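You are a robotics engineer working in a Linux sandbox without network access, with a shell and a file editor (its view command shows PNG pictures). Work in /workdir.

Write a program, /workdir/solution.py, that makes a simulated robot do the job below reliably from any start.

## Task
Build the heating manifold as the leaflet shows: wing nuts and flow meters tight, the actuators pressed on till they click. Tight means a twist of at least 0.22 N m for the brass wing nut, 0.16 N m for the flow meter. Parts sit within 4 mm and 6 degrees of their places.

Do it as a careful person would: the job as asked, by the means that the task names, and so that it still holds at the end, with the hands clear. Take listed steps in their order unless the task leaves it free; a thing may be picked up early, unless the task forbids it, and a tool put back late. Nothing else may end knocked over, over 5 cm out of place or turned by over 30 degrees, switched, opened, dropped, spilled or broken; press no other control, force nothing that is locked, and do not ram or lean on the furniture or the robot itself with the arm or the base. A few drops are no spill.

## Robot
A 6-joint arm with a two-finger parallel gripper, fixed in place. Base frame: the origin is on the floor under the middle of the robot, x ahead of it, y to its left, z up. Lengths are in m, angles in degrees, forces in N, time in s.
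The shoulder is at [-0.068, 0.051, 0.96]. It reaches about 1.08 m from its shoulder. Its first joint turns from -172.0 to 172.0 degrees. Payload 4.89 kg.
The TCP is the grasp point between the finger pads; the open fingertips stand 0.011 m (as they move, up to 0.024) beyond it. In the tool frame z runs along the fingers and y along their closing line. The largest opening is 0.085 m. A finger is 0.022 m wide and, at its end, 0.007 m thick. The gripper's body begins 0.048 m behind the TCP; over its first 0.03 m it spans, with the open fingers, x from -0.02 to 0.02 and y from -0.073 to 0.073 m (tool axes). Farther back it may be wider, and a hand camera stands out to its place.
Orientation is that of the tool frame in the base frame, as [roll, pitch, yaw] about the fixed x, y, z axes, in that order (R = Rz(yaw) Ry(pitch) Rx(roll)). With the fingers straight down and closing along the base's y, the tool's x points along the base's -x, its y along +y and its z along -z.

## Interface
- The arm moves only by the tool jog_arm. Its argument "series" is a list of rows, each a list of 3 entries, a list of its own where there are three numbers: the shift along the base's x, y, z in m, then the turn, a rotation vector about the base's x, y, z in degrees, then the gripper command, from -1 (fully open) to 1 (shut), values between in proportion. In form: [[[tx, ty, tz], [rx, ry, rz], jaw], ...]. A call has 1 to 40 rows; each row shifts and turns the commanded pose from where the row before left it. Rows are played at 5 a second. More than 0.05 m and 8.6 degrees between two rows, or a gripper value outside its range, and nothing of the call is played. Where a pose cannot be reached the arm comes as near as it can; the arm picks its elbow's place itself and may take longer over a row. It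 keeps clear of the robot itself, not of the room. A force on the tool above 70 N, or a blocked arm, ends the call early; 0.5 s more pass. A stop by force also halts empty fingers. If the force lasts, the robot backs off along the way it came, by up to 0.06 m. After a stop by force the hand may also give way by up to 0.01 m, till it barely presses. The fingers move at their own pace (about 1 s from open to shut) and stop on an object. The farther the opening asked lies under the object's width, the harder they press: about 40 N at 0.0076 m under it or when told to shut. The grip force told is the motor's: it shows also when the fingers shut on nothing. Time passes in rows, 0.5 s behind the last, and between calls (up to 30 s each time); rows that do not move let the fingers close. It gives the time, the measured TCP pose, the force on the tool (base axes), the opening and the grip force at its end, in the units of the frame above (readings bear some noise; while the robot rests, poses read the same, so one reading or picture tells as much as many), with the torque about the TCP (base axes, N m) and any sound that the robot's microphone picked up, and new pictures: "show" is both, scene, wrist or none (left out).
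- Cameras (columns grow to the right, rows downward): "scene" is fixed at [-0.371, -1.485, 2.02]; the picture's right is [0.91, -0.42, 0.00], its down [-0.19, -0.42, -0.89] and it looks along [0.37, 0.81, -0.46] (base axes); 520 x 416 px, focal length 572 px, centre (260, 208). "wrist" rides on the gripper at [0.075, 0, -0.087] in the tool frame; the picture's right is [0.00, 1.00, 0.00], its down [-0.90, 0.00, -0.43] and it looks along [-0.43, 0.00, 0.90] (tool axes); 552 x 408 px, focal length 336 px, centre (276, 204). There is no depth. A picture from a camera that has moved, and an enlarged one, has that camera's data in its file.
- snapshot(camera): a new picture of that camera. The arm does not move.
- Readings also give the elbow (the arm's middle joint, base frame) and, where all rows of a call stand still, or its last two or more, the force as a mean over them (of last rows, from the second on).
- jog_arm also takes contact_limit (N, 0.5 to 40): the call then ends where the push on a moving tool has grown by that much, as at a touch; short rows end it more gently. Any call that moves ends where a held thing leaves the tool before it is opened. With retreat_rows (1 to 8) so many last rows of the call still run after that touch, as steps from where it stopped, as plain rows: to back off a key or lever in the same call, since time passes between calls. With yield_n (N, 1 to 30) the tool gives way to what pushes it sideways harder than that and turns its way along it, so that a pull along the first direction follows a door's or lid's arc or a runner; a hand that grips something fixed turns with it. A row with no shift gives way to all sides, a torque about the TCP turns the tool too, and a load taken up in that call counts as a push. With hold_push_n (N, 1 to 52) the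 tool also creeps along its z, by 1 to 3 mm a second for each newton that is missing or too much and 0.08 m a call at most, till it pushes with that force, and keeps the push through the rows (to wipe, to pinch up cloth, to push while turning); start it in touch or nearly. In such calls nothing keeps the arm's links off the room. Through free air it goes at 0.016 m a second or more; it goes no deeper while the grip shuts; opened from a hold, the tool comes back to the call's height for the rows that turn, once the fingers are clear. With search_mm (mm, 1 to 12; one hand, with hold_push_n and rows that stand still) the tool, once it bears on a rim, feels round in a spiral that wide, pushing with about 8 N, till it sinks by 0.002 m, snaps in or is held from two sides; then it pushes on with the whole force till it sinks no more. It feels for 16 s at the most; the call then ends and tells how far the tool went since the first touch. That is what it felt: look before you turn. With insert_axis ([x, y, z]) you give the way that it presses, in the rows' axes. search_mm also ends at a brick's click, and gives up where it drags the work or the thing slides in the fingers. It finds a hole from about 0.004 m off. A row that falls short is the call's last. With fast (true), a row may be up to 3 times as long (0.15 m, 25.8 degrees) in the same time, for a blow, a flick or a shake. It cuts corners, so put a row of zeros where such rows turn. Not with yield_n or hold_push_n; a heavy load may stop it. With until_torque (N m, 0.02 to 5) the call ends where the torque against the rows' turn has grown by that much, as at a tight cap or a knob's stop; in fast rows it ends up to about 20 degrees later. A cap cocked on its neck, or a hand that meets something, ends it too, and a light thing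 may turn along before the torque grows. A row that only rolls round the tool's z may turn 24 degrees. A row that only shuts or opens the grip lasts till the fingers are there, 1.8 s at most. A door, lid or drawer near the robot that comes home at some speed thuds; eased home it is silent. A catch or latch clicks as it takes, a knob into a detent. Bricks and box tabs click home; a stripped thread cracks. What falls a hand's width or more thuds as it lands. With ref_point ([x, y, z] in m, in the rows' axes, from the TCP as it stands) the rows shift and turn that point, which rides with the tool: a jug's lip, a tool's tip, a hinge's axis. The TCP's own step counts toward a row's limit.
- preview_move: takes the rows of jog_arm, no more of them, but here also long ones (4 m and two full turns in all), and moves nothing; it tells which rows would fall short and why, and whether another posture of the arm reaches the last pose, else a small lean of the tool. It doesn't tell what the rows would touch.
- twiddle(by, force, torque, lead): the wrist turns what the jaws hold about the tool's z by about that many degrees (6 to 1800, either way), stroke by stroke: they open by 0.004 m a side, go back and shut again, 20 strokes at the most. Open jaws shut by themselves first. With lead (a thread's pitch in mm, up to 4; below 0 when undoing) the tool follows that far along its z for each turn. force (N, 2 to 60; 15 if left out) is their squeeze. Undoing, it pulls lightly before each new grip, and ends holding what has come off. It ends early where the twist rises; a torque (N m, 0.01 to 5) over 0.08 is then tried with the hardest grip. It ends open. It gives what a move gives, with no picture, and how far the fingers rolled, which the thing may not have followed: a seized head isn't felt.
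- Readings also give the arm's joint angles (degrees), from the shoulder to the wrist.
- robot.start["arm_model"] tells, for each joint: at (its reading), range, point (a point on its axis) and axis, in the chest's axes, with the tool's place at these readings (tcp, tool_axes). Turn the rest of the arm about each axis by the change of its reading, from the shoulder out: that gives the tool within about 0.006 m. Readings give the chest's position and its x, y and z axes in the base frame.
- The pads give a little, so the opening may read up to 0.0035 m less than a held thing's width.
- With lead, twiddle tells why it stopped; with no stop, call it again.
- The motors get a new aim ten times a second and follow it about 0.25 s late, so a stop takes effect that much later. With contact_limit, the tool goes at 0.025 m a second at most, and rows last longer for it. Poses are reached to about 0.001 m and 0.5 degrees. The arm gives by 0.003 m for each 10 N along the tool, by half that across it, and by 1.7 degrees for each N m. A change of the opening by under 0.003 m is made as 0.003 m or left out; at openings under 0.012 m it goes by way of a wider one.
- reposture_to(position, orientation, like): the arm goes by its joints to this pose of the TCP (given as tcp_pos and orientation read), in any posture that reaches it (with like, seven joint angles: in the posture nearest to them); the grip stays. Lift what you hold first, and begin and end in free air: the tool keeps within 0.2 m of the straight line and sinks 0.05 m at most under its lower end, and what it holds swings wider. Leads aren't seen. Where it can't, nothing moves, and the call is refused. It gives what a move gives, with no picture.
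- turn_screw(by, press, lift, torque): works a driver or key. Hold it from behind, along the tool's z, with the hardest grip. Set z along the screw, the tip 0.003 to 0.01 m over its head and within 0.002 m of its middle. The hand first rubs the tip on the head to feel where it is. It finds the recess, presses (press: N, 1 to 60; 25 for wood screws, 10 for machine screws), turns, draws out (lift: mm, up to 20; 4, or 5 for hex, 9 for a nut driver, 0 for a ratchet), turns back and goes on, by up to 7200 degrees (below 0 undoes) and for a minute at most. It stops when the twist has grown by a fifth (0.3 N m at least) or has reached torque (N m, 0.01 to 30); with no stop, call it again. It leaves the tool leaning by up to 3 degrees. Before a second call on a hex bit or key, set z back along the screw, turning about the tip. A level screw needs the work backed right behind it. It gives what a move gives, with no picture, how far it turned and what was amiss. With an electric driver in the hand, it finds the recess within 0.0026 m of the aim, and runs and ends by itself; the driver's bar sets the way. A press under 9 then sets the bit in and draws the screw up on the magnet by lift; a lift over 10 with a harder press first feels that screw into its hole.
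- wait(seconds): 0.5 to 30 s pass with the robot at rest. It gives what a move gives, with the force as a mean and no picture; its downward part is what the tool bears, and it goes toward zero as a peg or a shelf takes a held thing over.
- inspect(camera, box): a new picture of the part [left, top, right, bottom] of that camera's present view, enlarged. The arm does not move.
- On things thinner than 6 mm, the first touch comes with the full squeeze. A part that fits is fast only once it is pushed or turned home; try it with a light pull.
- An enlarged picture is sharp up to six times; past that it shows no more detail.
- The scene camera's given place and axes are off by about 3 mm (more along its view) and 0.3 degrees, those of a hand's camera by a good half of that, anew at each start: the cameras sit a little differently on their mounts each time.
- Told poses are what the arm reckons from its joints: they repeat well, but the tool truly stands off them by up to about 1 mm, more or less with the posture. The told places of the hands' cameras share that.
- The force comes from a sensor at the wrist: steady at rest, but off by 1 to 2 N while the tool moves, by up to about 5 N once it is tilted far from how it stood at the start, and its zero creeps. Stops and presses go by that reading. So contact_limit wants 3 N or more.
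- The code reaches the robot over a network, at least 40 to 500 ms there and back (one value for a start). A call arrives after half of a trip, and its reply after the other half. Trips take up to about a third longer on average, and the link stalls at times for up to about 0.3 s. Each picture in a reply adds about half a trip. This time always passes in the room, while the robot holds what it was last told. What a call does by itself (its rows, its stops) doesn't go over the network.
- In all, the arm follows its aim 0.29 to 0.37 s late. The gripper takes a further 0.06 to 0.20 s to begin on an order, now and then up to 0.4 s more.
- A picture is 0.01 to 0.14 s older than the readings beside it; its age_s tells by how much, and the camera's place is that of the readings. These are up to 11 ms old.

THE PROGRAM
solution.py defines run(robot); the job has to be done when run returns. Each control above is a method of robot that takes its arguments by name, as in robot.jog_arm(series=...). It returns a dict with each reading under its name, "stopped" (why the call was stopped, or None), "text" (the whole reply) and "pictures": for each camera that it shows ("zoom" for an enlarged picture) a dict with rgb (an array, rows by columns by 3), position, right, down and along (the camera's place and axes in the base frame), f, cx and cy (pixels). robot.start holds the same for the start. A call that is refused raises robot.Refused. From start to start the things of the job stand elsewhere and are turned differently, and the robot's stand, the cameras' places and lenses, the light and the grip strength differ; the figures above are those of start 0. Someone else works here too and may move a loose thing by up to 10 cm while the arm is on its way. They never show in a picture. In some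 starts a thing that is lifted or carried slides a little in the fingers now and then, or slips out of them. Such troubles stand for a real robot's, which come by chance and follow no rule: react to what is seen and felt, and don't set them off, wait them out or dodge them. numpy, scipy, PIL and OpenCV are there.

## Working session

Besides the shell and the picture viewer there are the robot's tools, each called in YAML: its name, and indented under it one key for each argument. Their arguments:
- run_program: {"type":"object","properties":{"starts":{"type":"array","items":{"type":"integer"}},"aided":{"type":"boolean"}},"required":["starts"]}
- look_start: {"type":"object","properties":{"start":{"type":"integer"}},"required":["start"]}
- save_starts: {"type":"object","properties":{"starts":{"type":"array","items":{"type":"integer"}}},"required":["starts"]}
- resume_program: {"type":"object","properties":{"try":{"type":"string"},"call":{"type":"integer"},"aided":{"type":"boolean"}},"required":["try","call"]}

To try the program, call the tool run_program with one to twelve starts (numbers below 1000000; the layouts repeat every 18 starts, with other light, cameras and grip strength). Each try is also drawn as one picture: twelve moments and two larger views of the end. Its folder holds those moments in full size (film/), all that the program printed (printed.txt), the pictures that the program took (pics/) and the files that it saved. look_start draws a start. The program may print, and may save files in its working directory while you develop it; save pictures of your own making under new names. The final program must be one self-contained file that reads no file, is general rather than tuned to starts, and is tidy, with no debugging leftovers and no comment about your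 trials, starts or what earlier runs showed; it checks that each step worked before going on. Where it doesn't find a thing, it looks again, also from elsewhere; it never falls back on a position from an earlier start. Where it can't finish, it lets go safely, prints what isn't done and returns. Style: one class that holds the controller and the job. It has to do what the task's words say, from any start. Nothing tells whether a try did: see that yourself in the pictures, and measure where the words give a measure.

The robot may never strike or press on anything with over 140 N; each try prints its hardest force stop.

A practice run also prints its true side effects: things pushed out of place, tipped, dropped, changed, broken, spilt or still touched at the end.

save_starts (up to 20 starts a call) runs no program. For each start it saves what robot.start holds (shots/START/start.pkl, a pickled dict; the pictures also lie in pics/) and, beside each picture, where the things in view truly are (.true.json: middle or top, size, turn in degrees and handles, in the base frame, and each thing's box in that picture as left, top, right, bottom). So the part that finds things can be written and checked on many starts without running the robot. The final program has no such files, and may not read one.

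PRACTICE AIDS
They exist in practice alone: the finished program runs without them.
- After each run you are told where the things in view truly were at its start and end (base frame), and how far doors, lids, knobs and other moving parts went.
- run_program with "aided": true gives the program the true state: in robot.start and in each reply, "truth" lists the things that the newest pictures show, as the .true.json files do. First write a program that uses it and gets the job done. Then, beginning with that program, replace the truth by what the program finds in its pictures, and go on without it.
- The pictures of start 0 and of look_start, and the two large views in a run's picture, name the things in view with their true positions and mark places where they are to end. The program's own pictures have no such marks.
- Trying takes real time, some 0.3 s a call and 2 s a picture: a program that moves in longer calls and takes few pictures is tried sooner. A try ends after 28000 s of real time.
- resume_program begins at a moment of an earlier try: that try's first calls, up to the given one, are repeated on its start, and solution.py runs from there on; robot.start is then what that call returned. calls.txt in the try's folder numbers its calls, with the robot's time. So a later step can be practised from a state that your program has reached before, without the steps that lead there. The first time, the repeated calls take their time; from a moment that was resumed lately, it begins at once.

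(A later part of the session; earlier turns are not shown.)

resume_program:
  try: "043_start48"
  call: 37

```text
start 48: the program ran to its end; ended at 193 s after 48 calls; force stops 0; side effects: none; picture: runs/044_start48/film.png
truly, at the start (base frame, m): manifold frame middle [0.632, 0.431, 0.785], turned -44.0 degrees; flow bar middle [0.473, 0.254, 0.78], turned -36.0 degrees; return bar middle [0.519, 0.317, 0.78], turned -36.0 degrees; bar clamp middle [0.653, 0.118, 0.75], turned 134.0 degrees; bar clamp middle [0.718, 0.092, 0.75], turned -47.0 degrees; lock ring middle [0.406, 0.779, 0.747], turned -75.0 degrees; lock ring middle [0.215, 0.624, 0.747], turned 39.0 degrees; lock ring middle [0.239, 0.702, 0.747], turned -58.0 degrees; lock ring middle [0.502, 0.729, 0.747], turned 156.0 degrees; brass wing nut middle [0.702, -0.001, 0.748], turned -121.0 degrees; brass wing nut middle [0.777, 0.237, 0.748], turned 58.0 degrees; flow meter middle [0.278, 0.597, 0.752], turned 128.0 degrees; valve actuator middle [0.894, 0.104, 0.761], turned 98.0 degrees; flow meter middle [0.317, 0.472, 0.752], turned -47.0 degrees; valve actuator middle [1.035, 0.199, 0.761], turned -103.0 degrees; flow meter middle [0.241, 0.539, 0.752], turned 34.0 degrees
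truly, at the end (base frame, m): manifold frame middle [0.632, 0.431, 0.785], turned -44.0 degrees; flow bar middle [0.552, 0.349, 0.775], turned -39.0 degrees; return bar middle [0.516, 0.314, 0.78], turned -37.0 degrees; bar clamp middle [0.653, 0.118, 0.75], turned 134.0 degrees; bar clamp middle [0.718, 0.092, 0.75], turned -47.0 degrees; lock ring middle [0.406, 0.779, 0.747], turned -75.0 degrees; lock ring middle [0.215, 0.624, 0.747], turned 39.0 degrees; lock ring middle [0.239, 0.702, 0.747], turned -58.0 degrees; lock ring middle [0.502, 0.729, 0.747], turned 156.0 degrees; brass wing nut middle [0.702, -0.001, 0.748], turned -121.0 degrees; brass wing nut middle [0.777, 0.237, 0.748], turned 58.0 degrees; flow meter middle [0.278, 0.597, 0.752], turned 128.0 degrees; valve actuator middle [0.894, 0.104, 0.761], turned 98.0 degrees; valve actuator middle [1.035, 0.199, 0.761], turned -103.0 degrees; flow meter middle [0.241, 0.539, 0.752], turned 34.0 degrees; valve actuator middle [0.837, 0.297, 0.761], turned 129.0 degrees
EXC Trouble('no flow bar can be taken')
```

```bash
cd /workdir && wc -l src/*.py && grep -n "support" src/*.py | head -40
```

```text
   162 src/a_geometry.py
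   181 src/b_shapes.py
   154 src/c_vision.py
   344 src/d_search.py
   225 src/e_arm.py
   286 src/f_grips.py
   941 src/g_job.py
     8 src/z_run.py
  2301 total
src/c_vision.py:140:    """Moves a shape onto its edges, searching so many mm at each round. Gives pose and support."""
src/d_search.py:157:                where, support = fit_resting(views, name, where, known)
src/d_search.py:159:                    score = np.sqrt(support * match) * (0.9 if rest else 1)
src/d_search.py:332:        where, support = fit(views, KINDS[name].solids, where, 4 * np.eye(3), 12 * np.eye(3), known,
src/d_search.py:335:            best = max(best, (np.sqrt(support * match), as_resting(name, where)), key=lambda option: option[0])
src/g_job.py:270:                thing.pose, support = fit_resting(near, thing.name, thing.pose, others)
src/g_job.py:272:                self.note("stock", thing.name, support, likeness, end=" | ")
src/g_job.py:273:                if support < 0.33 or likeness < 0.5:
src/g_job.py:295:            where, support = fit_seated(views, name, seat, self.scene())
src/g_job.py:297:            self.note("seat?", name, index, support, likeness, (where - seat)[:3, 3] / MM)
src/g_job.py:298:            shows = support > (0.25 if name == "clamp" else 0.35) and likeness > 0.45
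src/g_job.py:341:        """Moves the manifold to where the view shows these parts of it, above all near a spot. Gives the support."""
src/g_job.py:345:        where, support = fit([view], solids, origin, (3 * X, 3 * Y, Z), (0.1 * reaches[0] * Z,), others, reaches)
src/g_job.py:347:        self.note("base", support, shift / MM, turn_between(origin, where)[2], view=view, solids=[(solids, where)])
src/g_job.py:348:        if support > 0.2:
src/g_job.py:350:        return support
src/g_job.py:353:        """Fits the manifold by the bar that takes a thing, or as a whole. Gives the support."""
src/g_job.py:355:        support = 0 if base is self.frame else self.fit_assembly(view, [base], spot)
src/g_job.py:356:        if support > 0.2:
src/g_job.py:357:            return support
src/g_job.py:499:        where, support = fit_resting([view], thing.name, thing.pose, others)
src/g_job.py:500:        for bearing in range(0, 360, 60) if support < 0.4 else ():
src/g_job.py:502:            where, support = found if found[1] > support else (where, support)
src/g_job.py:504:        self.note("hover", thing.name, support, 1.0, likeness, (where - thing.pose)[:3, 3] / MM, turn_between(thing.pose, where)[2], view=view, things=[(thing.name, where)])
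src/g_job.py:505:        if support < (0.2 if len(self.failed) > 1 else 0.3) or likeness < 0.2:
src/g_job.py:585:        where, support = max(fits, key=lambda found: found[1] + 0.04 * (found is fits[0]))
src/g_job.py:588:        self.note("inhand" if lifted else "taken", self.held.name, support, np.array([across, Y, sight]) @ shift / MM, view=view, things=[(self.held.name, view.tool @ where)])
src/g_job.py:589:        if support < 0.15:
src/g_job.py:688:        where, support = fit([view], KINDS[bar.name].solids, bar.pose, (3 * x, 0.5 * y), (0.2 * Z,),
src/g_job.py:690:        self.note("true_up", bar.name, support, (inverse(bar.pose) @ where)[:3, 3] / MM, view=view, things=[(bar.name, where)])
src/g_job.py:691:        if support < 0.2:
src/g_job.py:719:        where, support = fit_seated([view], thing.name, thing.pose, self.scene(thing))
src/g_job.py:720:        self.note("on top", thing.name, support, (where - thing.pose)[:3, 3] / MM, turn_between(thing.pose, where)[2], view=view, things=[(thing.name, where)])
src/g_job.py:721:        if support < 0.15:
```

```bash
cd /workdir && cat src/g_job.py
```

```text
# ------------------------------------------------------------------------ job

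class Trouble(Exception):
    """A step did not go as meant."""


class OutOfReach(Trouble):
    """The hand can't get to where it should go."""


class ManifoldBuilder:
    """Drives the robot, keeps track of the things on the bench and builds the manifold."""

    def __init__(self, robot):
        self.robot, self.reading = robot, robot.start
        self.opening, self.mount = WIDE_OPEN, MOUNT
        self.bench_colour = self.area = self.ahead = self.frame = None
        self.things, self.failed = [], []
        self.held = self.grip = self.inside = self.sighted = self.downward = None
        self.clicked = False

    # moving

    @property
    def tool(self):
        turn = Rotation.from_euler("xyz", self.reading["orientation"], degrees=True)
        return pose(self.reading["tcp_pos"], turn.as_matrix())

    @property
    def roll(self):
        return self.reading["joint angles"][-1]

    @property
    def force(self):
        return np.array(self.reading["contact_force"])

    def play(self, tools, openings=None, **options):
        """Moves through the poses, one a row. Tells whether the robot stopped early."""
        openings = openings or [self.opening] * len(tools)
        jaws = [float(np.clip(1 - 2 * opening / WIDE_OPEN, -1, 1)) for opening in openings]
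        rows = [[(b[:3, 3] - a[:3, 3]).tolist(), turn_between(a, b).tolist(), jaw]
                for a, b, jaw in zip([self.tool, *tools], tools, jaws)]
        for first in range(0, len(rows), 40):
            try:
                self.reading = self.robot.jog_arm(series=rows[first:first + 40], **options)
            except self.robot.Refused as refusal:
                raise Trouble(f"a move was refused: {refusal}") from None
            self.clicked |= "snap" in str(self.reading.get("heard"))
            if self.reading["stopped"]:
                return True
        return False

    def pause(self, rows=1, **options):
        return self.play([self.tool] * rows, **options)

    def set_fingers(self, opening):
        self.opening = opening
        self.pause()

    def nudge(self, shift, **options):
        return self.play([shifted(self.tool, shift)], **options)

    def glide(self, goal, **options):
        return self.play(line(self.tool, goal, CARRYING if self.held else 0.03), **options)

    def settle_at(self, goal):
        """Closes in on a nearby pose, gently and by the readings."""
        for _ in range(2):
            there = gap_between(self.tool, goal) < 0.6 * MM and angle_between(self.tool, goal) < 0.45
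            if there or self.glide(goal, contact_limit=6):
                break

    def back_off(self, distance=50 * MM):
        """Draws the hand up, as far as the arm reaches."""
        goals = [backed(self.tool, share * distance) for share in (1, 0.8, 0.6, 0.4, 0.2)]
        self.glide(next((goal for goal in goals if joints_of(goal, 3) is not None), self.tool))

    def scene(self, *but):
        return [(KINDS[thing.name].solids, thing.pose) for thing in self.things
                if not any(thing is other for other in (self.held, *but))]

    def room(self, *but):
        return relief(self.scene(*but)) | {"failed": self.failed}

    def way_to(self, goal, opening):
        """Poses that lead to a goal. A load goes low, and round things where it can; an empty hand goes over them."""
        maps = relief(self.scene())
        if not self.held:
            return route(maps, self.tool, goal, opening)
        load = apply(self.inside, thing_points(self.held.name))
        ends = [apply(tool, load.mean(0)) for tool in (self.tool, goal)]
        places = waypoints(self.area, *ends)
        headroom = SAG if self.grip.rough or self.held.name in BARS else 5 * MM
        ways = (low_route(maps, self.tool, goal, self.grip.width, load, headroom, some) for some in (places, places[:0])
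                if np.linalg.norm(flat(ends[1] - ends[0])) > 30 * MM)
        return next(filter(None, ways), None) or route(maps, self.tool, goal, self.grip.width, load)

    def travel(self, goal, opening=0.0):
        """Goes to a pose, clear of everything, and takes the given opening on the way."""
        way = self.way_to(goal, opening)
        if way is None and self.tool[2, 3] < BENCH + 0.2:
            self.back_off()
            way = self.way_to(goal, opening)
        if way is None:
            raise OutOfReach("there is no clear way")
        self.opening = opening
        if self.play(way):
            raise Trouble(f"the arm {self.reading['stopped']}")

    # looking

    def view_of(self, picture):
        """A wrist picture with its colour maps, and with the camera's pose as calibrated."""
        axes = np.c_[picture["right"], picture["down"], picture["along"]]
        tool = pose(self.reading["tcp_pos"], Rotation.from_matrix(axes).as_matrix() @ MOUNT[:3, :3].T)
        rgb = np.asarray(picture["rgb"])
        bench_colour = np.median(rgb[..., 1]) * WOOD_HUE if self.bench_colour is None else self.bench_colour
        hand = [(hand_shape(round(self.reading["opening"] / MM))[:8], tool)]
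        return SimpleNamespace(
            tool=tool, pose=tool @ self.mount, f=picture["f"], centre=np.array([picture["cx"], picture["cy"]]),
            size=np.array(rgb.shape[1::-1]), rgb=rgb, maps=colour_maps(rgb, bench_colour), hand=hand)

    def look(self):
        self.pause(1, show="wrist")
        return self.view_of(self.reading["pictures"]["wrist"])

    def look_at(self, spot, bearing, elevation, distance):
        """Takes a picture of a spot from as near to the asked viewpoint as the arm can get."""
        maps = relief(self.scene())
        outward = (heading(spot - SHOULDER) - bearing + 180) % 360 - 180
        for share, lower, farther in sorted(itertools.product((0, 0.5, 1), (0, 1, 2, 3), (0, 1, 2)), key=sum):
            tool = looking_at(spot, bearing + share * outward, elevation - 8 * lower, distance + 0.05 * farther)
            if is_clear(maps, tool, WIDE_OPEN, 16):
                self.travel(tool, 0.0 if self.held else WIDE_OPEN)
                return self.look()
        raise OutOfReach("there is no viewpoint")

    def views_of(self, viewpoints):
        """Pictures from those (spot, turn, elevation, distance) viewpoints that the arm can get near to."""
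        views = []
        for spot, turn, elevation, distance in viewpoints:
            with contextlib.suppress(OutOfReach):
                views.append(self.look_at(spot, self.ahead + turn, elevation, distance))
        return views

    def add(self, name, where, seat=None, stray=False):
        """seat: which of its kind's places it is in. stray: it has fallen on to other things.

        upset: it had to be found anew. done: it is fastened in its seat. turned: the degrees that it is screwed in.
        """
        self.things.append(SimpleNamespace(name=name, pose=where, seat=seat, stray=stray, upset=self.area is not None,
                                           done=False, turned=0.0))

    def forget(self, thing):
        self.things = [other for other in self.things if other is not thing]

    def all_of(self, name):
        return [thing for thing in self.things if thing.name == name]

    def loose(self, names=SMALL):
        return [thing for thing in self.things if thing.name in names and thing.seat is None]

    def missing(self, names):
        return [name for name in names for _ in range(KINDS[name].count - len(self.all_of(name)))]

    def on_bench(self, spots):
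        if self.frame is None:
            return np.linalg.norm(flat(spots), axis=-1) < 1.3
        offsets = spots - self.spot(0, 0.07)
        return (np.abs(offsets @ toward(self.ahead - 90)) < 0.7) & (np.abs(offsets @ toward(self.ahead)) < 0.43)

    def discover(self, views, names, least):
        """Adds those of the named things that are still unknown and show clearly. Gives the places of doubtful ones."""
        def within(spot):
            shaded = any(np.all(np.abs(apply(inverse(bar.pose), spot)[:2]) < (0.13, 0.045)) for bar in self.loose(BARS))
            in_reach = np.linalg.norm(flat(spot - SHOULDER)) < 1.15
            return self.on_bench(spot) and (names[0] not in SMALL or in_reach and not shaded)

        doubtful = []
        wanted = self.missing(names)
        for score, name, where in search(views, wanted, self.scene(), within) if wanted else ():
            self.note("found", name, score, middle_of(name, where)[:2] / MM)
            if score > (0.61 if name == "clamp" else least) and self.missing([name]):
                self.add(name, where)
            elif self.missing([name]):
                doubtful.append(middle_of(name, where))
        return doubtful

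    def find_frame(self):
        camera = self.robot.start["pictures"]["scene"]
        place, along = np.array(camera["position"]), np.array(camera["along"])
        first = heading(place + along * (BENCH - place[2]) / along[2] - SHOULDER)
        for turn in (0, 25, -25, 50, -50, 80, -80, 110, -110):
            with contextlib.suppress(OutOfReach):
                view = self.look_at(flat(SHOULDER) + toward(first + turn) * 0.76 + Z * BENCH, first + turn, 62, 0.58)
                self.discover([view], ["frame"], 0.45)
            if self.things:
                self.frame = self.things[0]
                across = self.frame.pose[:3, 1]
                self.ahead = heading(across * np.sign(across @ (self.frame.pose[:3, 3] - SHOULDER)))
                around = [self.spot(x, y) for x in np.linspace(-0.45, 0.45, 40) for y in np.linspace(-0.3, 0.1, 20)]
                pixels = project(view, np.array(around))
                columns, rows = pixels[in_picture(view, pixels)].astype(int).T
                colours = view.rgb[rows, columns][~silhouette(view, [*view.hand, *self.scene()], 4)[rows, columns]]
                warmth = colours[:, 0] / (colours[:, 2] + 1.0)
                self.bench_colour = np.median(colours[warmth > 0.85 * np.median(warmth)], axis=0)
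                return
        raise Trouble("the frame is nowhere to be seen")

    def spot(self, right, ahead):
        """A place on the bench, from the frame's middle as the robot faces it."""
        return self.frame.pose[:3, 3] + toward(self.ahead - 90) * right + toward(self.ahead) * ahead

    def sweep(self, shift=0.0, turn=0.0):
        """Pictures of the whole working area, in a near and a far row."""
        rights = np.linspace(-0.42, 0.42, 5) + shift
        places = [(right, -0.1) for right in rights] + [(right, 0.18) for right in rights[::-1]]
        return self.views_of((self.spot(*place), turn, 66, 0.53) for place in places)

    def calibrate(self, views):
        """Finds where the camera truly sits on the hand, from views of the frame from several sides."""
        so_far = np.zeros(10)
        for reach in (5, 3, 2, 1, 0.7, 0.5):
            frame_free = twists(self.frame.pose, (10 * X, 10 * Y, 0.5 * Z), (5 * Z,))
            mount_free = twists(self.mount, 2 * np.eye(3), 0.2 * np.eye(3))
            parts = []
            for view in views:
                span = max(2.5, reach * pixels_per_mm(view, self.frame.pose))
                misfit, weight, slopes = edge_equations(
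                    view, KINDS["frame"].solids, self.frame.pose, self.scene(self.frame), span)
                axes = view.tool[:3, :3].T
                by_mount = -slopes @ twists(view.pose, 2 * axes, 0.2 * axes)
                parts.append((misfit, weight, np.c_[slopes @ frame_free, by_mount], np.full(len(misfit), span)))
            misfit, weight, slopes, spans = (np.concatenate(column) for column in zip(*parts))
            step = solve(misfit, weight, slopes, so_far, spans)
            so_far += step
            self.frame.pose = twisted(self.frame.pose, frame_free @ step[:4])
            self.mount = twisted(self.mount, mount_free @ step[4:])
            for view in views:
                view.pose = view.tool @ self.mount

    def survey(self):
        self.find_frame()
        views = self.sweep()
        self.frame.pose = fit_resting(views, "frame", self.frame.pose, [])[0]
        for name in ("return bar", "flow bar", "leaflet"):
            self.discover(views, [name], 0.3)
        self.calibrate(views + self.views_of((self.spot(0, 0), turn, elevation, 0.36)
                                             for turn, elevation in ((90, 64), (0, 48), (0, 82), (-90, 64))))
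        self.take_stock(views)
        self.review(STEPS)
        self.area = ConvexHull([thing.pose[:2, 3] for thing in self.things if thing.name != "carton"]).equations

    def close_views(self, place):
        return self.views_of((flat(place) + Z * BENCH, turn, 68, 0.4) for turn in (-30, 30))

    def round_views(self, place):
        sides = ((-90, 64), (0, 35), (0, 56), (0, 84), (90, 64))
        return self.views_of((place, turn, elevation, 0.29) for turn, elevation in sides)

    def take_stock(self, views, least=0.55):
        """Checks the loose things against the views and searches for missing ones. Doubtful finds get a closer look."""
        for thing in self.loose(STEPS):
            others = self.scene(thing)
            near = [view for view in best_views(views, middle_of(thing.name, thing.pose))
                    if sighting(view, thing.name, thing.pose, others)[0] > 0.8][:3]
            if near:
                thing.pose, support = fit_resting(near, thing.name, thing.pose, others)
                likeness = max(sighting(view, thing.name, thing.pose, others)[1] for view in near)
                self.note("stock", thing.name, support, likeness, end=" | ")
                if support < 0.33 or likeness < 0.5:
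                    self.forget(thing)
        for name in BARS[::-1]:
            self.discover(views, [name], 0.62 if self.all_of("timber") else 0.4)
        bars = self.loose(BARS)
        if len(bars) == 2 and self.missing(["timber"]):
            middle = flat(bars[0].pose[:3, 3] + bars[1].pose[:3, 3]) / 2
            self.add("timber", pose(middle + Z * BENCH, bars[0].pose[:3, :3]))
        for name in ("carton", "holder"):
            self.discover(views, [name], 0.4)
        for names in (["actuator"], ["ring"], ["meter", "nut"], ["clamp"]):
            for place in self.discover(views, names, least)[:4]:
                if self.missing(names):
                    self.discover(self.close_views(place), names, least - 0.05)

    def search_seats(self, views, name):
        """Adds a missing part if it has fallen right into one of its free seats."""
        for view in views:
            foresee(view, self.scene())
        free = [index for index in range(len(STEPS[name].places)) if not self.seated(name, index)]
        for index in free if any(part.name == STEPS[name].base for part in self.assembly()) else ():
            seat = self.landing(name, index)
            where, support = fit_seated(views, name, seat, self.scene())
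            likeness = np.mean([sighting(view, name, where, self.scene())[1] for view in views])
< truncated lines 297-655 >
...he {self.held.name} stands on something")
            if height < -6 * MM or sunk[-1]:
                return height > -6 * MM
            self.nudge(Z * (top + 5 * MM - height))
            aim = likeliest_offset(taps, sunk)
        return False

    def insert(self, goal, index):
        """Sets the held part into its seat and lets it go."""
        thing, step = self.held, STEPS[self.held.name]
        base = self.all_of(step.base)[0]
        place, rim = inverse(base.pose) @ goal, step.rim - step.rest
        self.clicked = False
        self.failed.append(goal @ inverse(self.inside))
        for attempt in range(3):
            view = self.hover(base.pose @ place, rim + (80 if thing.name in BARS else 24) * MM)
            if self.fit_base(view, thing, (base.pose @ place)[:3, 3]) < 0.2 and attempt == 0:
                self.find_manifold()
                continue
            goal = base.pose @ place
            if self.feel_in(goal, rim):
                self.note("in", thing.name)
                thing.seat = index
                self.let_go(goal)
                return
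            self.note("AGAIN", thing.name)
            self.glide(shifted(self.tool, Z * (rim + 20 * MM - self.height_over(goal))))
        raise Trouble(f"the {thing.name} did not go into its seat")

    def true_up(self, bar):
        """Checks, from just over it, that a bar lies in its slots, and measures just where."""
        view = self.look()
        x, y, _ = bar.pose[:3, :3].T
        where, support = fit([view], KINDS[bar.name].solids, bar.pose, (3 * x, 0.5 * y), (0.2 * Z,),
                             self.scene(bar), (4, 2, 1, 0.5))
        self.note("true_up", bar.name, support, (inverse(bar.pose) @ where)[:3, 3] / MM, view=view, things=[(bar.name, where)])
        if support < 0.2:
            raise self.lose(bar, f"the {bar.name} does not lie in its slots")
        bar.pose = where

    def confirm(self, thing):
        """Checks, from just over it, that a part has stayed in its seat."""
        view = self.look()
        in_sight, likeness = sighting(view, thing.name, thing.pose, self.scene(thing))
        self.note("confirm", thing.name, in_sight, likeness, fit_resting([view], thing.name, thing.pose, self.scene(thing), (2, 1, 0.5))[1], view=view, things=[(thing.name, thing.pose)])
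        if in_sight > 0.5 and likeness < 0.25:
            raise self.lose(thing, f"the {thing.name} is not in its seat")

    # fastening

    def pinch_pose(self, thing, roll):
        """The tool pose that pinches a nut or a meter from above, at that angle of the last joint."""
        thread = THREADS[thing.name]
        return from_above(thing.pose[:3, 3] + Z * (thread.tips + tip_reach(thread.width)), roll)

    def straddle(self, thing, first):
        """Lowers the open fingers round a nut or a meter in its seat; those of a nut face its wing tips."""
        def lined_up():
            wings = heading(self.pinch_pose(thing, first)[:3, 1]) - heading(thing.pose[:3, 0])
            return self.pinch_pose(thing, first + (wings % 180 if thing.name == "nut" else 0))

        self.travel(shifted(lined_up(), Z * APPROACH), THREADS[thing.name].width + SLACK)
        view = self.look()
        self.fit_base(view, thing, thing.pose[:3, 3])
        where, support = fit_seated([view], thing.name, thing.pose, self.scene(thing))
        self.note("on top", thing.name, support, (where - thing.pose)[:3, 3] / MM, turn_between(thing.pose, where)[2], view=view, things=[(thing.name, where)])
        if support < 0.15:
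            raise self.lose(thing, f"the {thing.name} is not in its seat")
        thing.pose = pose((where[:3, 3] + thing.pose[:3, 3]) / 2, where[:3, :3])
        if angle_between(self.tool, lined_up()) > 20:
            self.glide(shifted(lined_up(), Z * APPROACH))
        if self.glide(lined_up(), contact_limit=6):
            raise Trouble(f"the fingers met something by the {thing.name}")

    def twirl(self, degrees, pace, sink=0.0):
        """Poses that first give way to the sideways force, then turn the hand clockwise by so many degrees a row."""
        start = shifted(self.tool, flat(self.force) * 0.1 * MM * (np.linalg.norm(flat(self.force)) > 2))
        return [pose(start[:3, 3] - Z * sink * share, spin(Z, -degrees * share) @ start[:3, :3])
                for share in np.linspace(0, 1, int(np.ceil(abs(degrees) / pace)) + 1)]

    def new_pinch(self, thing, back):
        """Opens, turns the wrist back by so many degrees and pinches again."""
        width, tools = THREADS[thing.name].width, self.twirl(-back, 23)
        self.opening = 0.0
        self.play(tools + tools[-1:] * 3, [width + SLACK] * (len(tools) + 2) + [0.0])
        self.note("p%.1f/%.0f" % (self.reading["opening"] / MM, np.linalg.norm(flat(self.force))), end=" ")
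        if abs(self.reading["opening"] - width) > 2.5 * MM:
            self.set_fingers(width + SLACK)
            raise Trouble(f"the fingers missed the {thing.name}")

    def stroke(self, thing, degrees, pace, **options):
        """Turns the pinched thing on, following its thread. Tells whether the robot stopped early."""
        def sink(turn):
            shares = (thing.turned + np.array([0, turn])) / THREADS[thing.name].degrees
            return STEPS[thing.name].rest * np.ptp(np.minimum(1, shares))

        start = self.roll
        stopped = self.play(self.twirl(degrees, pace, sink(degrees)), **options)
        turn = self.roll - start
        thing.pose = pose(thing.pose[:3, 3] - Z * sink(turn), spin(Z, -turn) @ thing.pose[:3, :3])
        thing.turned += turn
        return stopped

    def screw_in(self, thing):
        """Runs a nut or a meter down in long strokes, then tightens it in short ones till the wrist feels its twist."""
        thread = THREADS[thing.name]
        lowest = shifted(self.pinch_pose(thing, 0), -Z * STEPS[thing.name].rest)[:3, 3]
        first, last = roll_window(relief(self.scene(thing)), lowest, thread.width + SLACK)
        stride = 180 if thing.name == "nut" else last - first
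        self.note("window", first, last)
        self.straddle(thing, first)
        zero, snug_at, felt = self.reading["torque"][2], None, 0
        self.new_pinch(thing, 0)
        while felt < 2:
            if thing.turned > 2 * thread.degrees:
                self.set_fingers(thread.width + SLACK)
                raise self.unseat(thing, f"the {thing.name} does not get tight")
            if self.roll > (first + stride if snug_at is None else last) - 5:
                self.new_pinch(thing, stride)
            if snug_at is None:
                degrees = max(first + stride - self.roll, 5)
                far = thing.turned + degrees < thread.degrees - 240
                if self.stroke(thing, degrees, 23 if far else 11, until_torque=0.1):
                    snug_at = thing.turned
                    self.note("snug", round(snug_at), self.reading["stopped"][17:40], end=" | ")
                self.note("s%.0f" % np.linalg.norm(flat(self.force)), end=" ")
            else:
                self.stroke(thing, 4, 2)
                twist = self.reading["torque"][2] - zero
                self.note("t", twist, end=" ")
                felt += twist > thread.twist
                if twist < 0.08 and thing.turned > snug_at + 20:
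                    snug_at = None
        self.note("tight", round(thing.turned), (self.tool[:3, 3] - lowest) / MM)
        self.set_fingers(thread.width + SLACK)
        self.back_off(70 * MM)

    def press_on(self, thing):
        """Presses an actuator down by its cap, ever harder, until it clicks."""
        home = self.seat_of(thing.name, thing.seat)
        cap = home[:3, 3] + Z * (56 * MM + tip_reach(0))
        first, last = roll_window(relief(self.scene(thing)), cap, 0)
        now = np.clip(self.roll, first, last)
        if not self.clicked:
            self.travel(from_above(cap + Z * 25 * MM, now), 0.0)
            self.glide(from_above(cap - Z * 4 * MM, now), contact_limit=4)
            self.note("cap", (self.tool[:3, 3] - cap) / MM)
            if abs(self.tool[2, 3] - cap[2] - 1 * MM) > 3 * MM:
                raise self.unseat(thing, "the actuator does not sit on its adapter")
            for force in (25, 40, 52, 52):
                if not self.clicked:
                    self.pause(5, hold_push_n=force)
            self.note("pressed", force, (self.tool[:3, 3] - cap) / MM, self.reading.get("heard"), self.clicked)
            self.back_off()
        if not self.clicked:
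            raise self.unseat(thing, "the actuator did not click")
        thing.pose, self.clicked = home, False

    # the job

    def seated(self, name, index):
        return next((thing for thing in self.all_of(name) if thing.seat == index), None)

    def shift(self, thing, move):
        """Moves a loose part to another place on the bench."""
        if self.pick_up(thing, move.grip):
            self.put_down(move.goal)
            if move.drops:
                self.forget(thing)
                self.review([thing.name], middle_of(thing.name, move.goal))

    def rake(self, thing, way):
        """Draws a part that no grip gets hold of toward the open, with the shut fingertips."""
        self.failed.append(way.tool)
        self.travel(withdrawn(way.tool, APPROACH))
        push = {"hold_push_n": max(self.force[2] + 6, 1), "insert_axis": [0, 0, -1]}
        touches = self.glide(shifted(way.tool, -Z * 5 * MM), contact_limit=4)
        self.note("rake", touches, (self.tool - way.tool)[:3, 3] / MM, way.shift / MM, self.force)
        if gap_between(self.tool, way.tool) < 7 * MM:
            stroke = line(self.tool, shifted(self.tool, way.shift), 3 * MM)
            self.play([self.tool] * 4 + stroke, contact_limit=20, **(push if touches else {}))
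            self.note("raked", (self.tool - way.tool)[:3, 3] / MM, self.force)
        self.glide(withdrawn(self.tool, APPROACH), contact_limit=15)
        self.forget(thing)
        self.review([thing.name], middle_of(thing.name, thing.pose) + way.shift / 2)

    def install(self, name, index):
        """Fills one seat and fastens what is in it."""
        for _ in range(7):
            if self.seated(name, index):
                break
            thing, move, final = self.plan(name, index)
            self.note("plan", name, index, thing.name, "final" if final else "DRAG" if not move.grip else "ROUGH" if move.grip.rough else "STOPOVER", round(angle((move.grip or move).tool[:3, 2], -Z)), move.cost)
            if not final:
                (self.shift if move.grip else self.rake)(thing, move)
            elif self.pick_up(thing, move.grip):
                self.insert(move.goal, index)
        thing = self.seated(name, index)
        if thing is None:
            raise Trouble(f"no {name} got to its seat")
        if name in THREADS:
            self.screw_in(thing)
        elif name == "actuator":
            self.press_on(thing)
        elif name in BARS:
            self.true_up(thing)
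        else:
            self.confirm(thing)
        thing.done = True

    def free_hand(self):
        """Draws the hand clear, and puts what it still holds down as that lay before."""
        thing = self.held
        self.back_off(LOW if thing else APPROACH)
        if thing and self.holding():
            stops, maps = self.stopovers(thing, grounded(thing.name, thing.pose)), self.room()
            stops = [*stops, thing.pose] if thing.stray else [thing.pose, *stops]
            tools = [shifted(at, Z * 2 * MM) @ inverse(self.inside) for at in stops]
            costs = [round(min(narrowness(maps, tool, self.grip.width), 99)) for tool in tools]
            order = np.argsort(costs, kind="stable")
            self.put_down(stops[next((k for k in order if self.way_to(shifted(tools[k], Z * 23 * MM), 0.0)), order[0])])
        self.forget(thing)
        self.held = None

    def clear_site(self):
        """Moves away the parts that the manifold would shut in."""
        for _ in range(8):
            moves = ((thing, self.move_aside(thing, self.frame.pose[:3, 3])) for thing in self.shut_in())
            thing, move = next((pair for pair in moves if pair[1]), (None, None))
            if not move:
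                return
            self.note("aside", thing.name, round(angle(move.grip.tool[:3, 2], -Z)), move.cost)
            self.shift(thing, move)

    def persist(self, names, action):
        """Does an action with the named parts; after a trouble it frees the hand, looks again and starts over."""
        troubles, self.failed = collections.Counter(), []
        while True:
            try:
                if troubles:
                    self.free_hand()
                    place = flat(self.tool[:3, 3]) + Z * (BENCH + 20 * MM)
                    self.find_manifold()
                    self.review(names, place)
                action()
                self.checkpoint()
                return
            except Trouble as trouble:
                self.note("TROUBLE", trouble)
                self.checkpoint()
                troubles[str(trouble)] += 1
                if troubles[str(trouble)] >= 4 or sum(troubles.values()) >= 10:
                    raise

    def open_seats(self):
        return [(name, index) for name, step in STEPS.items() for index in range(len(step.places))
                if not (self.seated(name, index) and self.seated(name, index).done)]

    def build(self):
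        self.survey()
        self.checkpoint()
        self.persist(STEPS, self.clear_site)
        for name, index in self.open_seats():
            self.persist([name], functools.partial(self.install, name, index))
        self.inspect()

    def inspect(self):
        """Takes the hand well away, and tells of any part that does not show in its seat."""
        views = self.views_of((self.spot(0, 0) + Z * 0.06, turn, 70, 0.4) for turn in (-40, 40))
        for thing in self.assembly():
            sights = [sighting(view, thing.name, thing.pose, self.scene(thing)) for view in views]
            self.note("end", thing.name, np.array(sights).ravel(), end=" | ")
            if all(in_sight > 0.5 and likeness < 0.25 for in_sight, likeness in sights):
                print(f"The {thing.name} does not show in its seat.")

    def set_down_here(self):
        """Lowers what the hand still holds till it touches something, and lets it go."""
        if self.held:
            self.glide(shifted(self.tool, Z * (BENCH - self.tool[2, 3])), contact_limit=8)
            self.let_go(self.tool @ self.inside)

    def give_up(self, trouble):
        """Lets go of what the hand holds, takes the hand away and tells what is left."""
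        for retreat in (self.free_hand, self.free_hand, self.set_down_here, lambda: self.back_off(0.15)):
            with contextlib.suppress(Trouble):
                retreat()
        print(f"Stopped: {trouble}. Not done:", ", ".join(f"{name} {index + 1}" for name, index in self.open_seats()))
```

```bash
cd /workdir && sed -n 296,480p src/g_job.py
```

```text
            likeness = np.mean([sighting(view, name, where, self.scene())[1] for view in views])
            self.note("seat?", name, index, support, likeness, (where - seat)[:3, 3] / MM)
            shows = support > (0.25 if name == "clamp" else 0.35) and likeness > 0.45
            if shows and gap_between(where, seat) < (3.5 if name in BARS else 2.5) * MM and self.missing([name]):
                self.add(name, where, seat=index)

    def find_strays(self, views, names):
        """Searches the views for missing parts that lie in odd ways or places, and looks at each from all round."""
        for name in self.missing(names):
            score, where = search_strays(views, name, self.scene(), self.on_bench)
            self.note("stray?", name, score, where is not None and middle_of(name, where) / MM)
            if score > LIKELY and self.missing([name]):
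                place = middle_of(name, where)
                close = self.round_views(place)
                self.take_stock(close)
                if self.missing([name]):
                    score, where = search_strays(close, name, self.scene(), near_to(place, 0.2), [(score, where)])
                    if score > (0.52 if name == "clamp" else 0.45):
                        self.note("STRAY", name, score, round(angle(where[:3, 2], Z)), apply(inverse(self.frame.pose), middle_of(name, where)) / MM, view=close[-1], things=[(name, where)])
                        dropped = pose(flat(where[:3, 3]) + Z * (BENCH + 2 * MM)) @ grounded(name, where)
                        in_the_open = above(relief(self.scene())[2], apply(dropped, thing_points(name)))
                        self.add(name, where, stray=not (in_the_open and is_down(name, where)))

    def review(self, names, place=None):
        """Looks round a place and the manifold, then over the whole bench, until none of the named parts is missing."""
        if place is not None:
            self.take_stock(self.close_views(place))
        searches = [(self.round_views, [spot], 0.55) for spot in (place, self.spot(0, 0)) if place is not None]
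        searches += [(self.sweep, how, least) for *how, least in ((0.05, 0, 0.52), (-0.05, 40, 0.48), (0, -40, 0.42))]
        for pictures, how, least in searches:
            if self.missing(names):
                views = pictures(*how)
                self.take_stock(views, least)
                for name in set(self.missing(names)):
                    self.search_seats(views, name)
                self.find_strays(views, names)

    def assembly(self):
        return [thing for thing in self.things if thing is self.frame or thing.seat is not None]

    def move_assembly(self, change):
        for thing in self.assembly():
            thing.pose = change @ thing.pose

    def fit_assembly(self, view, parts, spot, reaches=(4, 2, 1, 0.5)):
        """Moves the manifold to where the view shows these parts of it, above all near a spot. Gives the support."""
        origin = pose(spot)
        solids = [s for part in parts for s in carried(KINDS[part.name].solids, inverse(origin) @ part.pose)]
        others = self.scene(*parts) + ([(KINDS[self.held.name].solids, view.tool @ self.inside)] if self.held else [])
        where, support = fit([view], solids, origin, (3 * X, 3 * Y, Z), (0.1 * reaches[0] * Z,), others, reaches)
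        sight, shift = unit(spot - view.pose[:3, 3]), flat(where[:3, 3] - spot)
        self.note("base", support, shift / MM, turn_between(origin, where)[2], view=view, solids=[(solids, where)])
        if support > 0.2:
            self.move_assembly(pose(spot + shift - flat(sight) * (sight @ shift), where[:3, :3]) @ inverse(origin))
        return support

    def fit_base(self, view, thing, spot):
        """Fits the manifold by the bar that takes a thing, or as a whole. Gives the support."""
        base = self.all_of(STEPS[thing.name].base)[0]
        support = 0 if base is self.frame else self.fit_assembly(view, [base], spot)
        if support > 0.2:
            return support
        return self.fit_assembly(view, [part for part in self.assembly() if part is not thing], spot)

    def find_manifold(self):
        """Looks at the manifold from above, and searches for it if it has been moved."""
        view = self.look_at(self.spot(0, 0), self.ahead, 75, 0.45)
        if self.fit_assembly(view, self.assembly(), self.spot(0, 0), (8, 6, 4, 2, 1, 0.5)) > 0.4:
            return
        for _, _, where in search([view], ["frame"], self.scene(*self.assembly()), self.on_bench)[:3]:
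            self.move_assembly(where @ inverse(self.frame.pose))
            if self.fit_assembly(view, self.assembly(), self.spot(0, 0), (8, 6, 4, 2, 1, 0.5)) > 0.4:
                return

    # planning

    def seat_of(self, name, index):
        return self.all_of(STEPS[name].base)[0].pose @ pose(STEPS[name].places[index])

    def landing(self, name, index):
        """Where a part stands in its seat before it is fastened."""
        return shifted(self.seat_of(name, index), Z * STEPS[name].rest)

    def manifold(self):
        """The solids of the whole manifold as it is going to stand."""
        bases = {name: self.frame.pose @ pose(STEPS[name].places[0]) for name in BARS} | {"frame": self.frame.pose}
        return [(KINDS[name].solids, bases[step.base] @ pose(place))
                for name, step in STEPS.items() for place in step.places]

    def stopovers(self, thing, rest):
        """Resting poses at free places on the bench, those with the top toward the robot first; a bar's on its rest."""
        if thing.name in BARS:
            tube, turn = KINDS[thing.name].solids[0], spin(Z, -heading(rest[:3, 0])) @ rest[:3, :3]
            rest = pose(Z * (20 * MM + np.ptp(tube.corners @ turn[2]) / 2), turn) @ pose(-tube.centre)
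            others = [(other.name, other.pose) for other in self.loose(STEPS) if other is not thing]
            return [stop for timber in self.all_of("timber") for k in SIDES
                    for stop in turned(timber.pose @ pose(Y * 39 * MM * k) @ rest, 180)
                    if not any(overlap((thing.name, stop), other) for other in others)]
        maps = relief(self.scene(thing) + self.manifold())
        poses = [pose(spot, spin(Z, heading(spot - SHOULDER) - 90 + turn)) @ rest for turn, spot in itertools.product(
            (30, -30, 0, 60, -60, 90, -90, 135, -135, 180), free_spots(maps, self.area, thing.pose[:3, 3], 6))]
        return [where for where in poses if above(maps[8], apply(shifted(where, Z * 2 * MM), thing_points(thing.name)))]

    def move_aside(self, thing, place):
        """A move that takes a thing well away from a place; or None."""
        rest = max(KINDS[thing.name].rests, key=lambda rest: -abs(rest[2, 2] - thing.pose[2, 2]))
        away = 0.09 if thing.name in BARS else 0.17
        stops = [stop for stop in self.stopovers(thing, rest) if np.linalg.norm(stop[:3, 3] - place) > away]
        return best_move(self.room(thing), grips_of(thing.name, thing.pose), stops)

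    def shut_in(self):
        """The loose parts that the manifold would cover, or leave no room to take."""
        maps = relief(self.scene(*self.loose()) + self.manifold())
        return [thing for thing in self.loose() if gap_between(thing.pose, self.frame.pose) < 0.35
                and all(narrowness(maps, grip.tool, grip.width) > 1
                        for grip in grips_of(thing.name, thing.pose) if grip.cost < 3)]

    def plan(self, name, index):
        """The next move toward filling a seat: the thing, its move, and whether that ends in the seat.

        A part that has fallen on to other things is first brought back to the bench. Where no
        grip suits both ends, the part first goes to a stopover from which one does.
        """
        step, things = STEPS[name], self.loose([name])
        strays = [thing for thing in things if thing.stray and name in SMALL]
        if strays:
            return *self.plan_rescue(name, strays), False
        seats = turned(self.landing(name, index), 15 if name == "nut" else KINDS[name].symmetry or 15)
        loose = [SimpleNamespace(thing=thing, maps=self.room(thing), grips=grips_of(name, thing.pose),
                                 stages=[(seats, step.lean, AWKWARD)]) for thing in things]
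        for way, tipped in [(None, 0), *STOPOVERS[name]]:
            rest = KINDS[name].rests[way or 0]
            for one in loose if way is not None else ():
                useful = (shifted(stop @ tipping(name, rest, tipped), Z * 5.5 * MM * (tipped != 0))
                          for stop in self.stopovers(one.thing, rest)
                          if any(best_move(one.maps, grips_of(name, stop), *stage, enough=np.inf)
                                 for stage in one.stages))
                one.stages.append([list(itertools.islice(useful, 25))])
            moves = [(best_move(one.maps, one.grips, *one.stages[-1]), one.thing) for one in loose]
            if any(move for move, _ in moves):
                move, thing = min((pair for pair in moves if pair[0]), key=lambda pair: pair[0].cost)
                move.drops = tipped != 0
                return thing, move, way is None
        return *self.plan_rescue(name, things), False

    def plan_rescue(self, name, things):
        """A thing and its move where no neat grip will do: a rough grip or a rake, or else a neighbour taken away."""
        options = self.plan_roughly(name, things) if name in SMALL else []
        if name in SMALL and all(move.cost > 6 for _, move in options):
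            maps = self.room()
            options += [(thing, way) for thing in things
                        for way in rakes(name, thing.pose, self.scene(thing), self.failed)
                        if is_clear(maps, withdrawn(way.tool, APPROACH), 0)]
        return min(options, key=lambda option: option[1].cost) if options else self.plan_room(name, things)

    def plan_roughly(self, name, things):
        """A list with one of some parts and a move that gets it somehow to a free place, or an empty one.

        A part that has room enough, but lies in a way that suits no grip, is let tumble there.
        """
        for thing in things:
            maps, neat = self.room(thing), grips_of(name, thing.pose)
            hemmed_in = thing.stray or neat and all(narrowness(maps, grip.tool, grip.width) == np.inf for grip in neat)
            tumble = spin(toward(CHANCE.uniform(0, 360)), 0 if hemmed_in else 45)
            grips = rough_grips(name, thing.pose, self.scene(thing), self.failed)
            for lie in (pose(rotation=tumble) @ thing.pose, thing.pose):
                move = best_move(maps, grips, self.stopovers(thing, grounded(name, lie)))
                if move:
                    move.drops = True
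                    return [(thing, move)]
        return []

    def plan_room(self, name, things):
        """A neighbour of one of some parts, and the move that takes it away."""
        pairs = [(np.linalg.norm(middle_of(other.name, other.pose) - middle_of(name, thing.pose)), thing, other)
                 for thing in things for other in self.loose(STEPS) if other is not thing]
        for distance, thing, other in sorted(pairs, key=lambda pair: pair[0]):
            move = distance < 0.12 and self.move_aside(other, thing.pose[:3, 3])
            if move and np.linalg.norm(move.goal[:2, 3] - other.pose[:2, 3]) > 0.05:
                return other, move
        raise Trouble(f"no {name} can be taken")

    # handling

    def holding(self):
```

```bash
cd /workdir && sed -n 480,660p src/g_job.py
```

```text
    def holding(self):
        return abs(self.reading["opening"] - self.grip.width) < 4 * MM

    def lose(self, thing, why):
        """The trouble of a thing that is not as it was thought to be, and has to be found anew."""
        self.forget(thing)
        return Trouble(why)

    def unseat(self, thing, why):
        """The trouble of a part that has to be taken out of its seat and set in anew."""
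        thing.pose = pose(self.landing(thing.name, thing.seat)[:3, 3], thing.pose[:3, :3])
        thing.seat, thing.turned = None, 0.0
        return Trouble(why)

    def aim(self, thing, grip):
        """The pose for a grip, by a close look at the thing; None if that calls for a new plan."""
        view, others = self.look(), self.scene(thing)
        if sighting(view, thing.name, thing.pose, others)[0] < 0.6:
            return grip.tool
        where, support = fit_resting([view], thing.name, thing.pose, others)
        for bearing in range(0, 360, 60) if support < 0.4 else ():
            found = fit_resting([view], thing.name, shifted(thing.pose, toward(bearing) * 8 * MM), others)
            where, support = found if found[1] > support else (where, support)
        likeness = sighting(view, thing.name, where, others)[1]
        self.note("hover", thing.name, support, 1.0, likeness, (where - thing.pose)[:3, 3] / MM, turn_between(thing.pose, where)[2], view=view, things=[(thing.name, where)])
        if support < (0.2 if len(self.failed) > 1 else 0.3) or likeness < 0.2:
            raise self.lose(thing, f"the {thing.name} is not where it was")
        tool, thing.pose = where @ inverse(thing.pose) @ grip.tool, where
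        near = gap_between(grip.tool, tool) < 4 * MM and angle_between(grip.tool, tool) < 10
        return tool if near and joints_of(tool, 1) is not None else None

    def is_turned_over(self, clamp, tool):
        """Feels the height of a clamp's back, which looks much the same either way up. Tells if it was mistaken."""
        entry, opening = self.tool, self.opening
        self.set_fingers(0.0)
        self.glide(tool, contact_limit=4)
        legs_up = apply(self.tool, hand_points(0)[0])[:, 2].min() < BENCH + 14 * MM
        self.note("felt", (apply(self.tool, hand_points(0)[0])[:, 2].min() - BENCH) / MM, clamp.pose[2, 2])
        self.glide(entry)
        self.set_fingers(opening)
        mistaken, clamp.upset = legs_up != (clamp.pose[2, 2] < 0), False
        if mistaken:
            clamp.pose = clamp.pose @ KINDS["clamp"].rests[2]
        return mistaken

    def pick_up(self, thing, grip):
        """Takes a thing and lifts it, by feel. Tells False, with nothing done, if it calls for a new plan."""
        def check(well, why):
            if not well:
                self.held = None
                self.set_fingers(grip.width + SLACK)
                self.glide(entry)
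                raise self.lose(thing, why)

        entry = (withdrawn if grip.rough else backed)(grip.tool, APPROACH)
        self.failed.append(grip.tool)
        self.travel(entry, grip.width + SLACK)
        tool = grip.tool if grip.rough else self.aim(thing, grip)
        unsure = thing.name == "clamp" and thing.upset and not grip.rough and abs(thing.pose[2, 2]) > 0.95
        if tool is None or unsure and self.is_turned_over(thing, tool):
            self.failed.pop()
            return False
        self.glide(shifted(tool, -Z * 5 * MM * grip.skims), contact_limit=4 if grip.skims else 6)
        short_by = gap_between(tool, self.tool)
        check(short_by < (3 + grip.skims + 2 * grip.rough) * MM, f"the fingers met something by the {thing.name}")
        if grip.skims:
            self.nudge(Z * 0.8 * MM)
        self.grip, self.opening = grip, 0.0
        view = self.look()
        if grip.rough and self.reading["opening"] > 2 * MM:
            grip.width = self.reading["opening"]
        check(self.holding(), f"the fingers missed the {thing.name}")
        miss = inverse(self.tool) @ tool
        self.held, self.downward = thing, -self.tool[2, :3]
        miss = pose(miss[:3, 3] * (1, 0, 1), spin(Y, turn_between(np.eye(4), miss)[1]))
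        self.inside = self.sighted = miss @ grip.inside
        self.fit_held(view, lifted=False)
        check(self.lift(entry), f"the {thing.name} is caught")
        self.failed.pop()
        return True

    def lift(self, entry):
        """Draws the thing just taken clear of its neighbours and raises it. Tells whether it came free."""
        if self.grip.rough:
            return not self.glide(entry, contact_limit=15) or not self.holding()
        load = apply(self.inside, thing_points(self.held.name))
        self.glide(way_out(relief(self.scene()), self.tool, self.grip.width, load), contact_limit=15)
        stopped = self.glide(backed(self.tool, LOW - 4 * MM), contact_limit=15)
        return self.height_over(self.held.pose) > 15 * MM or not stopped

    def fit_held(self, view, lifted=True):
        """Corrects where the held thing sits in the hand.

        One picture tells distance badly, so a lifted thing is compared with how it looked when it was taken,
        and a shift across the line of sight is put down to a slide downward.
        """
        if self.grip.rough:
            return
        pinch, solids = self.grip.pinch, KINDS[self.held.name].solids
        sight = unit(apply(self.sighted, pinch) - self.mount[:3, 3])
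        across, downs = unit(np.cross(Y, sight)), np.array([self.downward, -view.tool[2, :3]])
        ways = np.array([4 * across, Y, (4 if self.held.name == "clamp" else 0.01) * sight]) @ view.tool[:3, :3].T
        slides = (4 * MM, 8 * MM, 13 * MM) if lifted else ()
        starts = [self.sighted, *(shifted(self.sighted, down * slide) for down in downs for slide in slides)]
        fits = [fit([view], solids, view.tool @ start, ways, (), self.scene(), (4, 3, 2, 1, 0.5)) for start in starts]
        where, support = max(fits, key=lambda found: found[1] + 0.04 * (found is fits[0]))
        where = inverse(view.tool) @ where
        shift = (where - self.sighted)[:3, 3]
        self.note("inhand" if lifted else "taken", self.held.name, support, np.array([across, Y, sight]) @ shift / MM, view=view, things=[(self.held.name, view.tool @ where)])
        if support < 0.15:
            return
        slid = lifted and abs(shift @ across) > 1.2 * MM
        leeway = 0.7 ** 2 * np.eye(3) + 4 ** 2 * downs.T @ downs * slid
        blur = 0.3 ** 2 * np.eye(3) + 10 ** 2 * np.outer(sight, sight)
        change = leeway @ np.linalg.solve(leeway + blur, shift)
        self.inside, self.sighted = shifted(self.inside, change), shifted(self.sighted, change) if lifted else where

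    def height_over(self, goal):
        """How high the held thing is over a pose. It must still be in the hand."""
        if not self.holding():
            raise Trouble(f"the {self.held.name} has left the hand")
        return (self.tool @ self.inside)[2, 3] - goal[2, 3]

    def hover(self, goal, height):
        """Brings the held thing so high over a goal and sees how it lies in the hand. Gives the view."""
        self.travel(shifted(goal, Z * height) @ inverse(self.inside))
        view = self.look()
        self.height_over(goal)
        self.fit_held(view)
        return view

    def lower(self, goal, height, push=0):
        """Lines the held thing up so high over a goal, lets it down till it touches, and presses it with so many N."""
        self.settle_at(shifted(goal, Z * height) @ inverse(self.inside))
        idle = self.force[2]
        self.play(line(self.tool, shifted(goal, -Z * 6 * MM) @ inverse(self.inside), 3.5 * MM),
                  contact_limit=8 if self.held.name in BARS else 4)
        for rows in (3, 10, 10, 10, 10) if push else ():
            before = self.height_over(goal)
            self.pause(rows, hold_push_n=max(idle + push + rows / 3 - 1, 1), insert_axis=[0, 0, -1])
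            if self.height_over(goal) > before - 2 * MM or self.height_over(goal) < 1.5 * MM:
                break

    def let_go(self, where):
        self.set_fingers(self.grip.width + SLACK)
        self.held.pose, self.held.stray, self.held = where, False, None
        self.back_off(APPROACH)

    def put_down(self, goal):
        """Lets the held thing go at a goal on the bench."""
        sag = SAG * self.grip.rough
        self.failed.append(goal @ inverse(self.inside))
        self.hover(goal, 25 * MM + sag)
        self.lower(goal, 5 * MM + sag)
        self.note("put", self.held.name, self.height_over(goal) / MM)
        if self.height_over(goal) > 9 * MM + sag:
            raise Trouble(f"the {self.held.name} did not come down where it should")
        self.let_go(goal)
        self.failed.pop()

    def feel_in(self, goal, rim):
        """Taps the held part down wherever its seat most likely is, until it sinks in. Tells whether it did.

        Where the rim is too low to be told by height alone, the first tap is set on it on purpose.
        """
        shallow, taps = rim < 9 * MM, np.zeros((0, 3))
        aim, top = 4.5 * MM * flat(self.tool[:3, 1]) * shallow, rim + 2 * MM
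        for _ in range(14):
            self.lower(shifted(goal, aim), top + 3 * MM, push=6)
            height = self.height_over(goal)
            taps = np.vstack([taps, (self.tool @ self.inside - goal)[:3, 3]])
            top = taps[:, 2].max()
            sunk = taps[:, 2] < (top - 0.62 * rim if shallow else 6 * MM)
            self.note("%.1f,%.1f:%.1f" % tuple(taps[-1] / MM), end=" ")
            if height > rim + 7 * MM:
                raise Trouble(f"the {self.held.name} stands on something")
            if height < -6 * MM or sunk[-1]:
                return height > -6 * MM
            self.nudge(Z * (top + 5 * MM - height))
            aim = likeliest_offset(taps, sunk)
        return False
```

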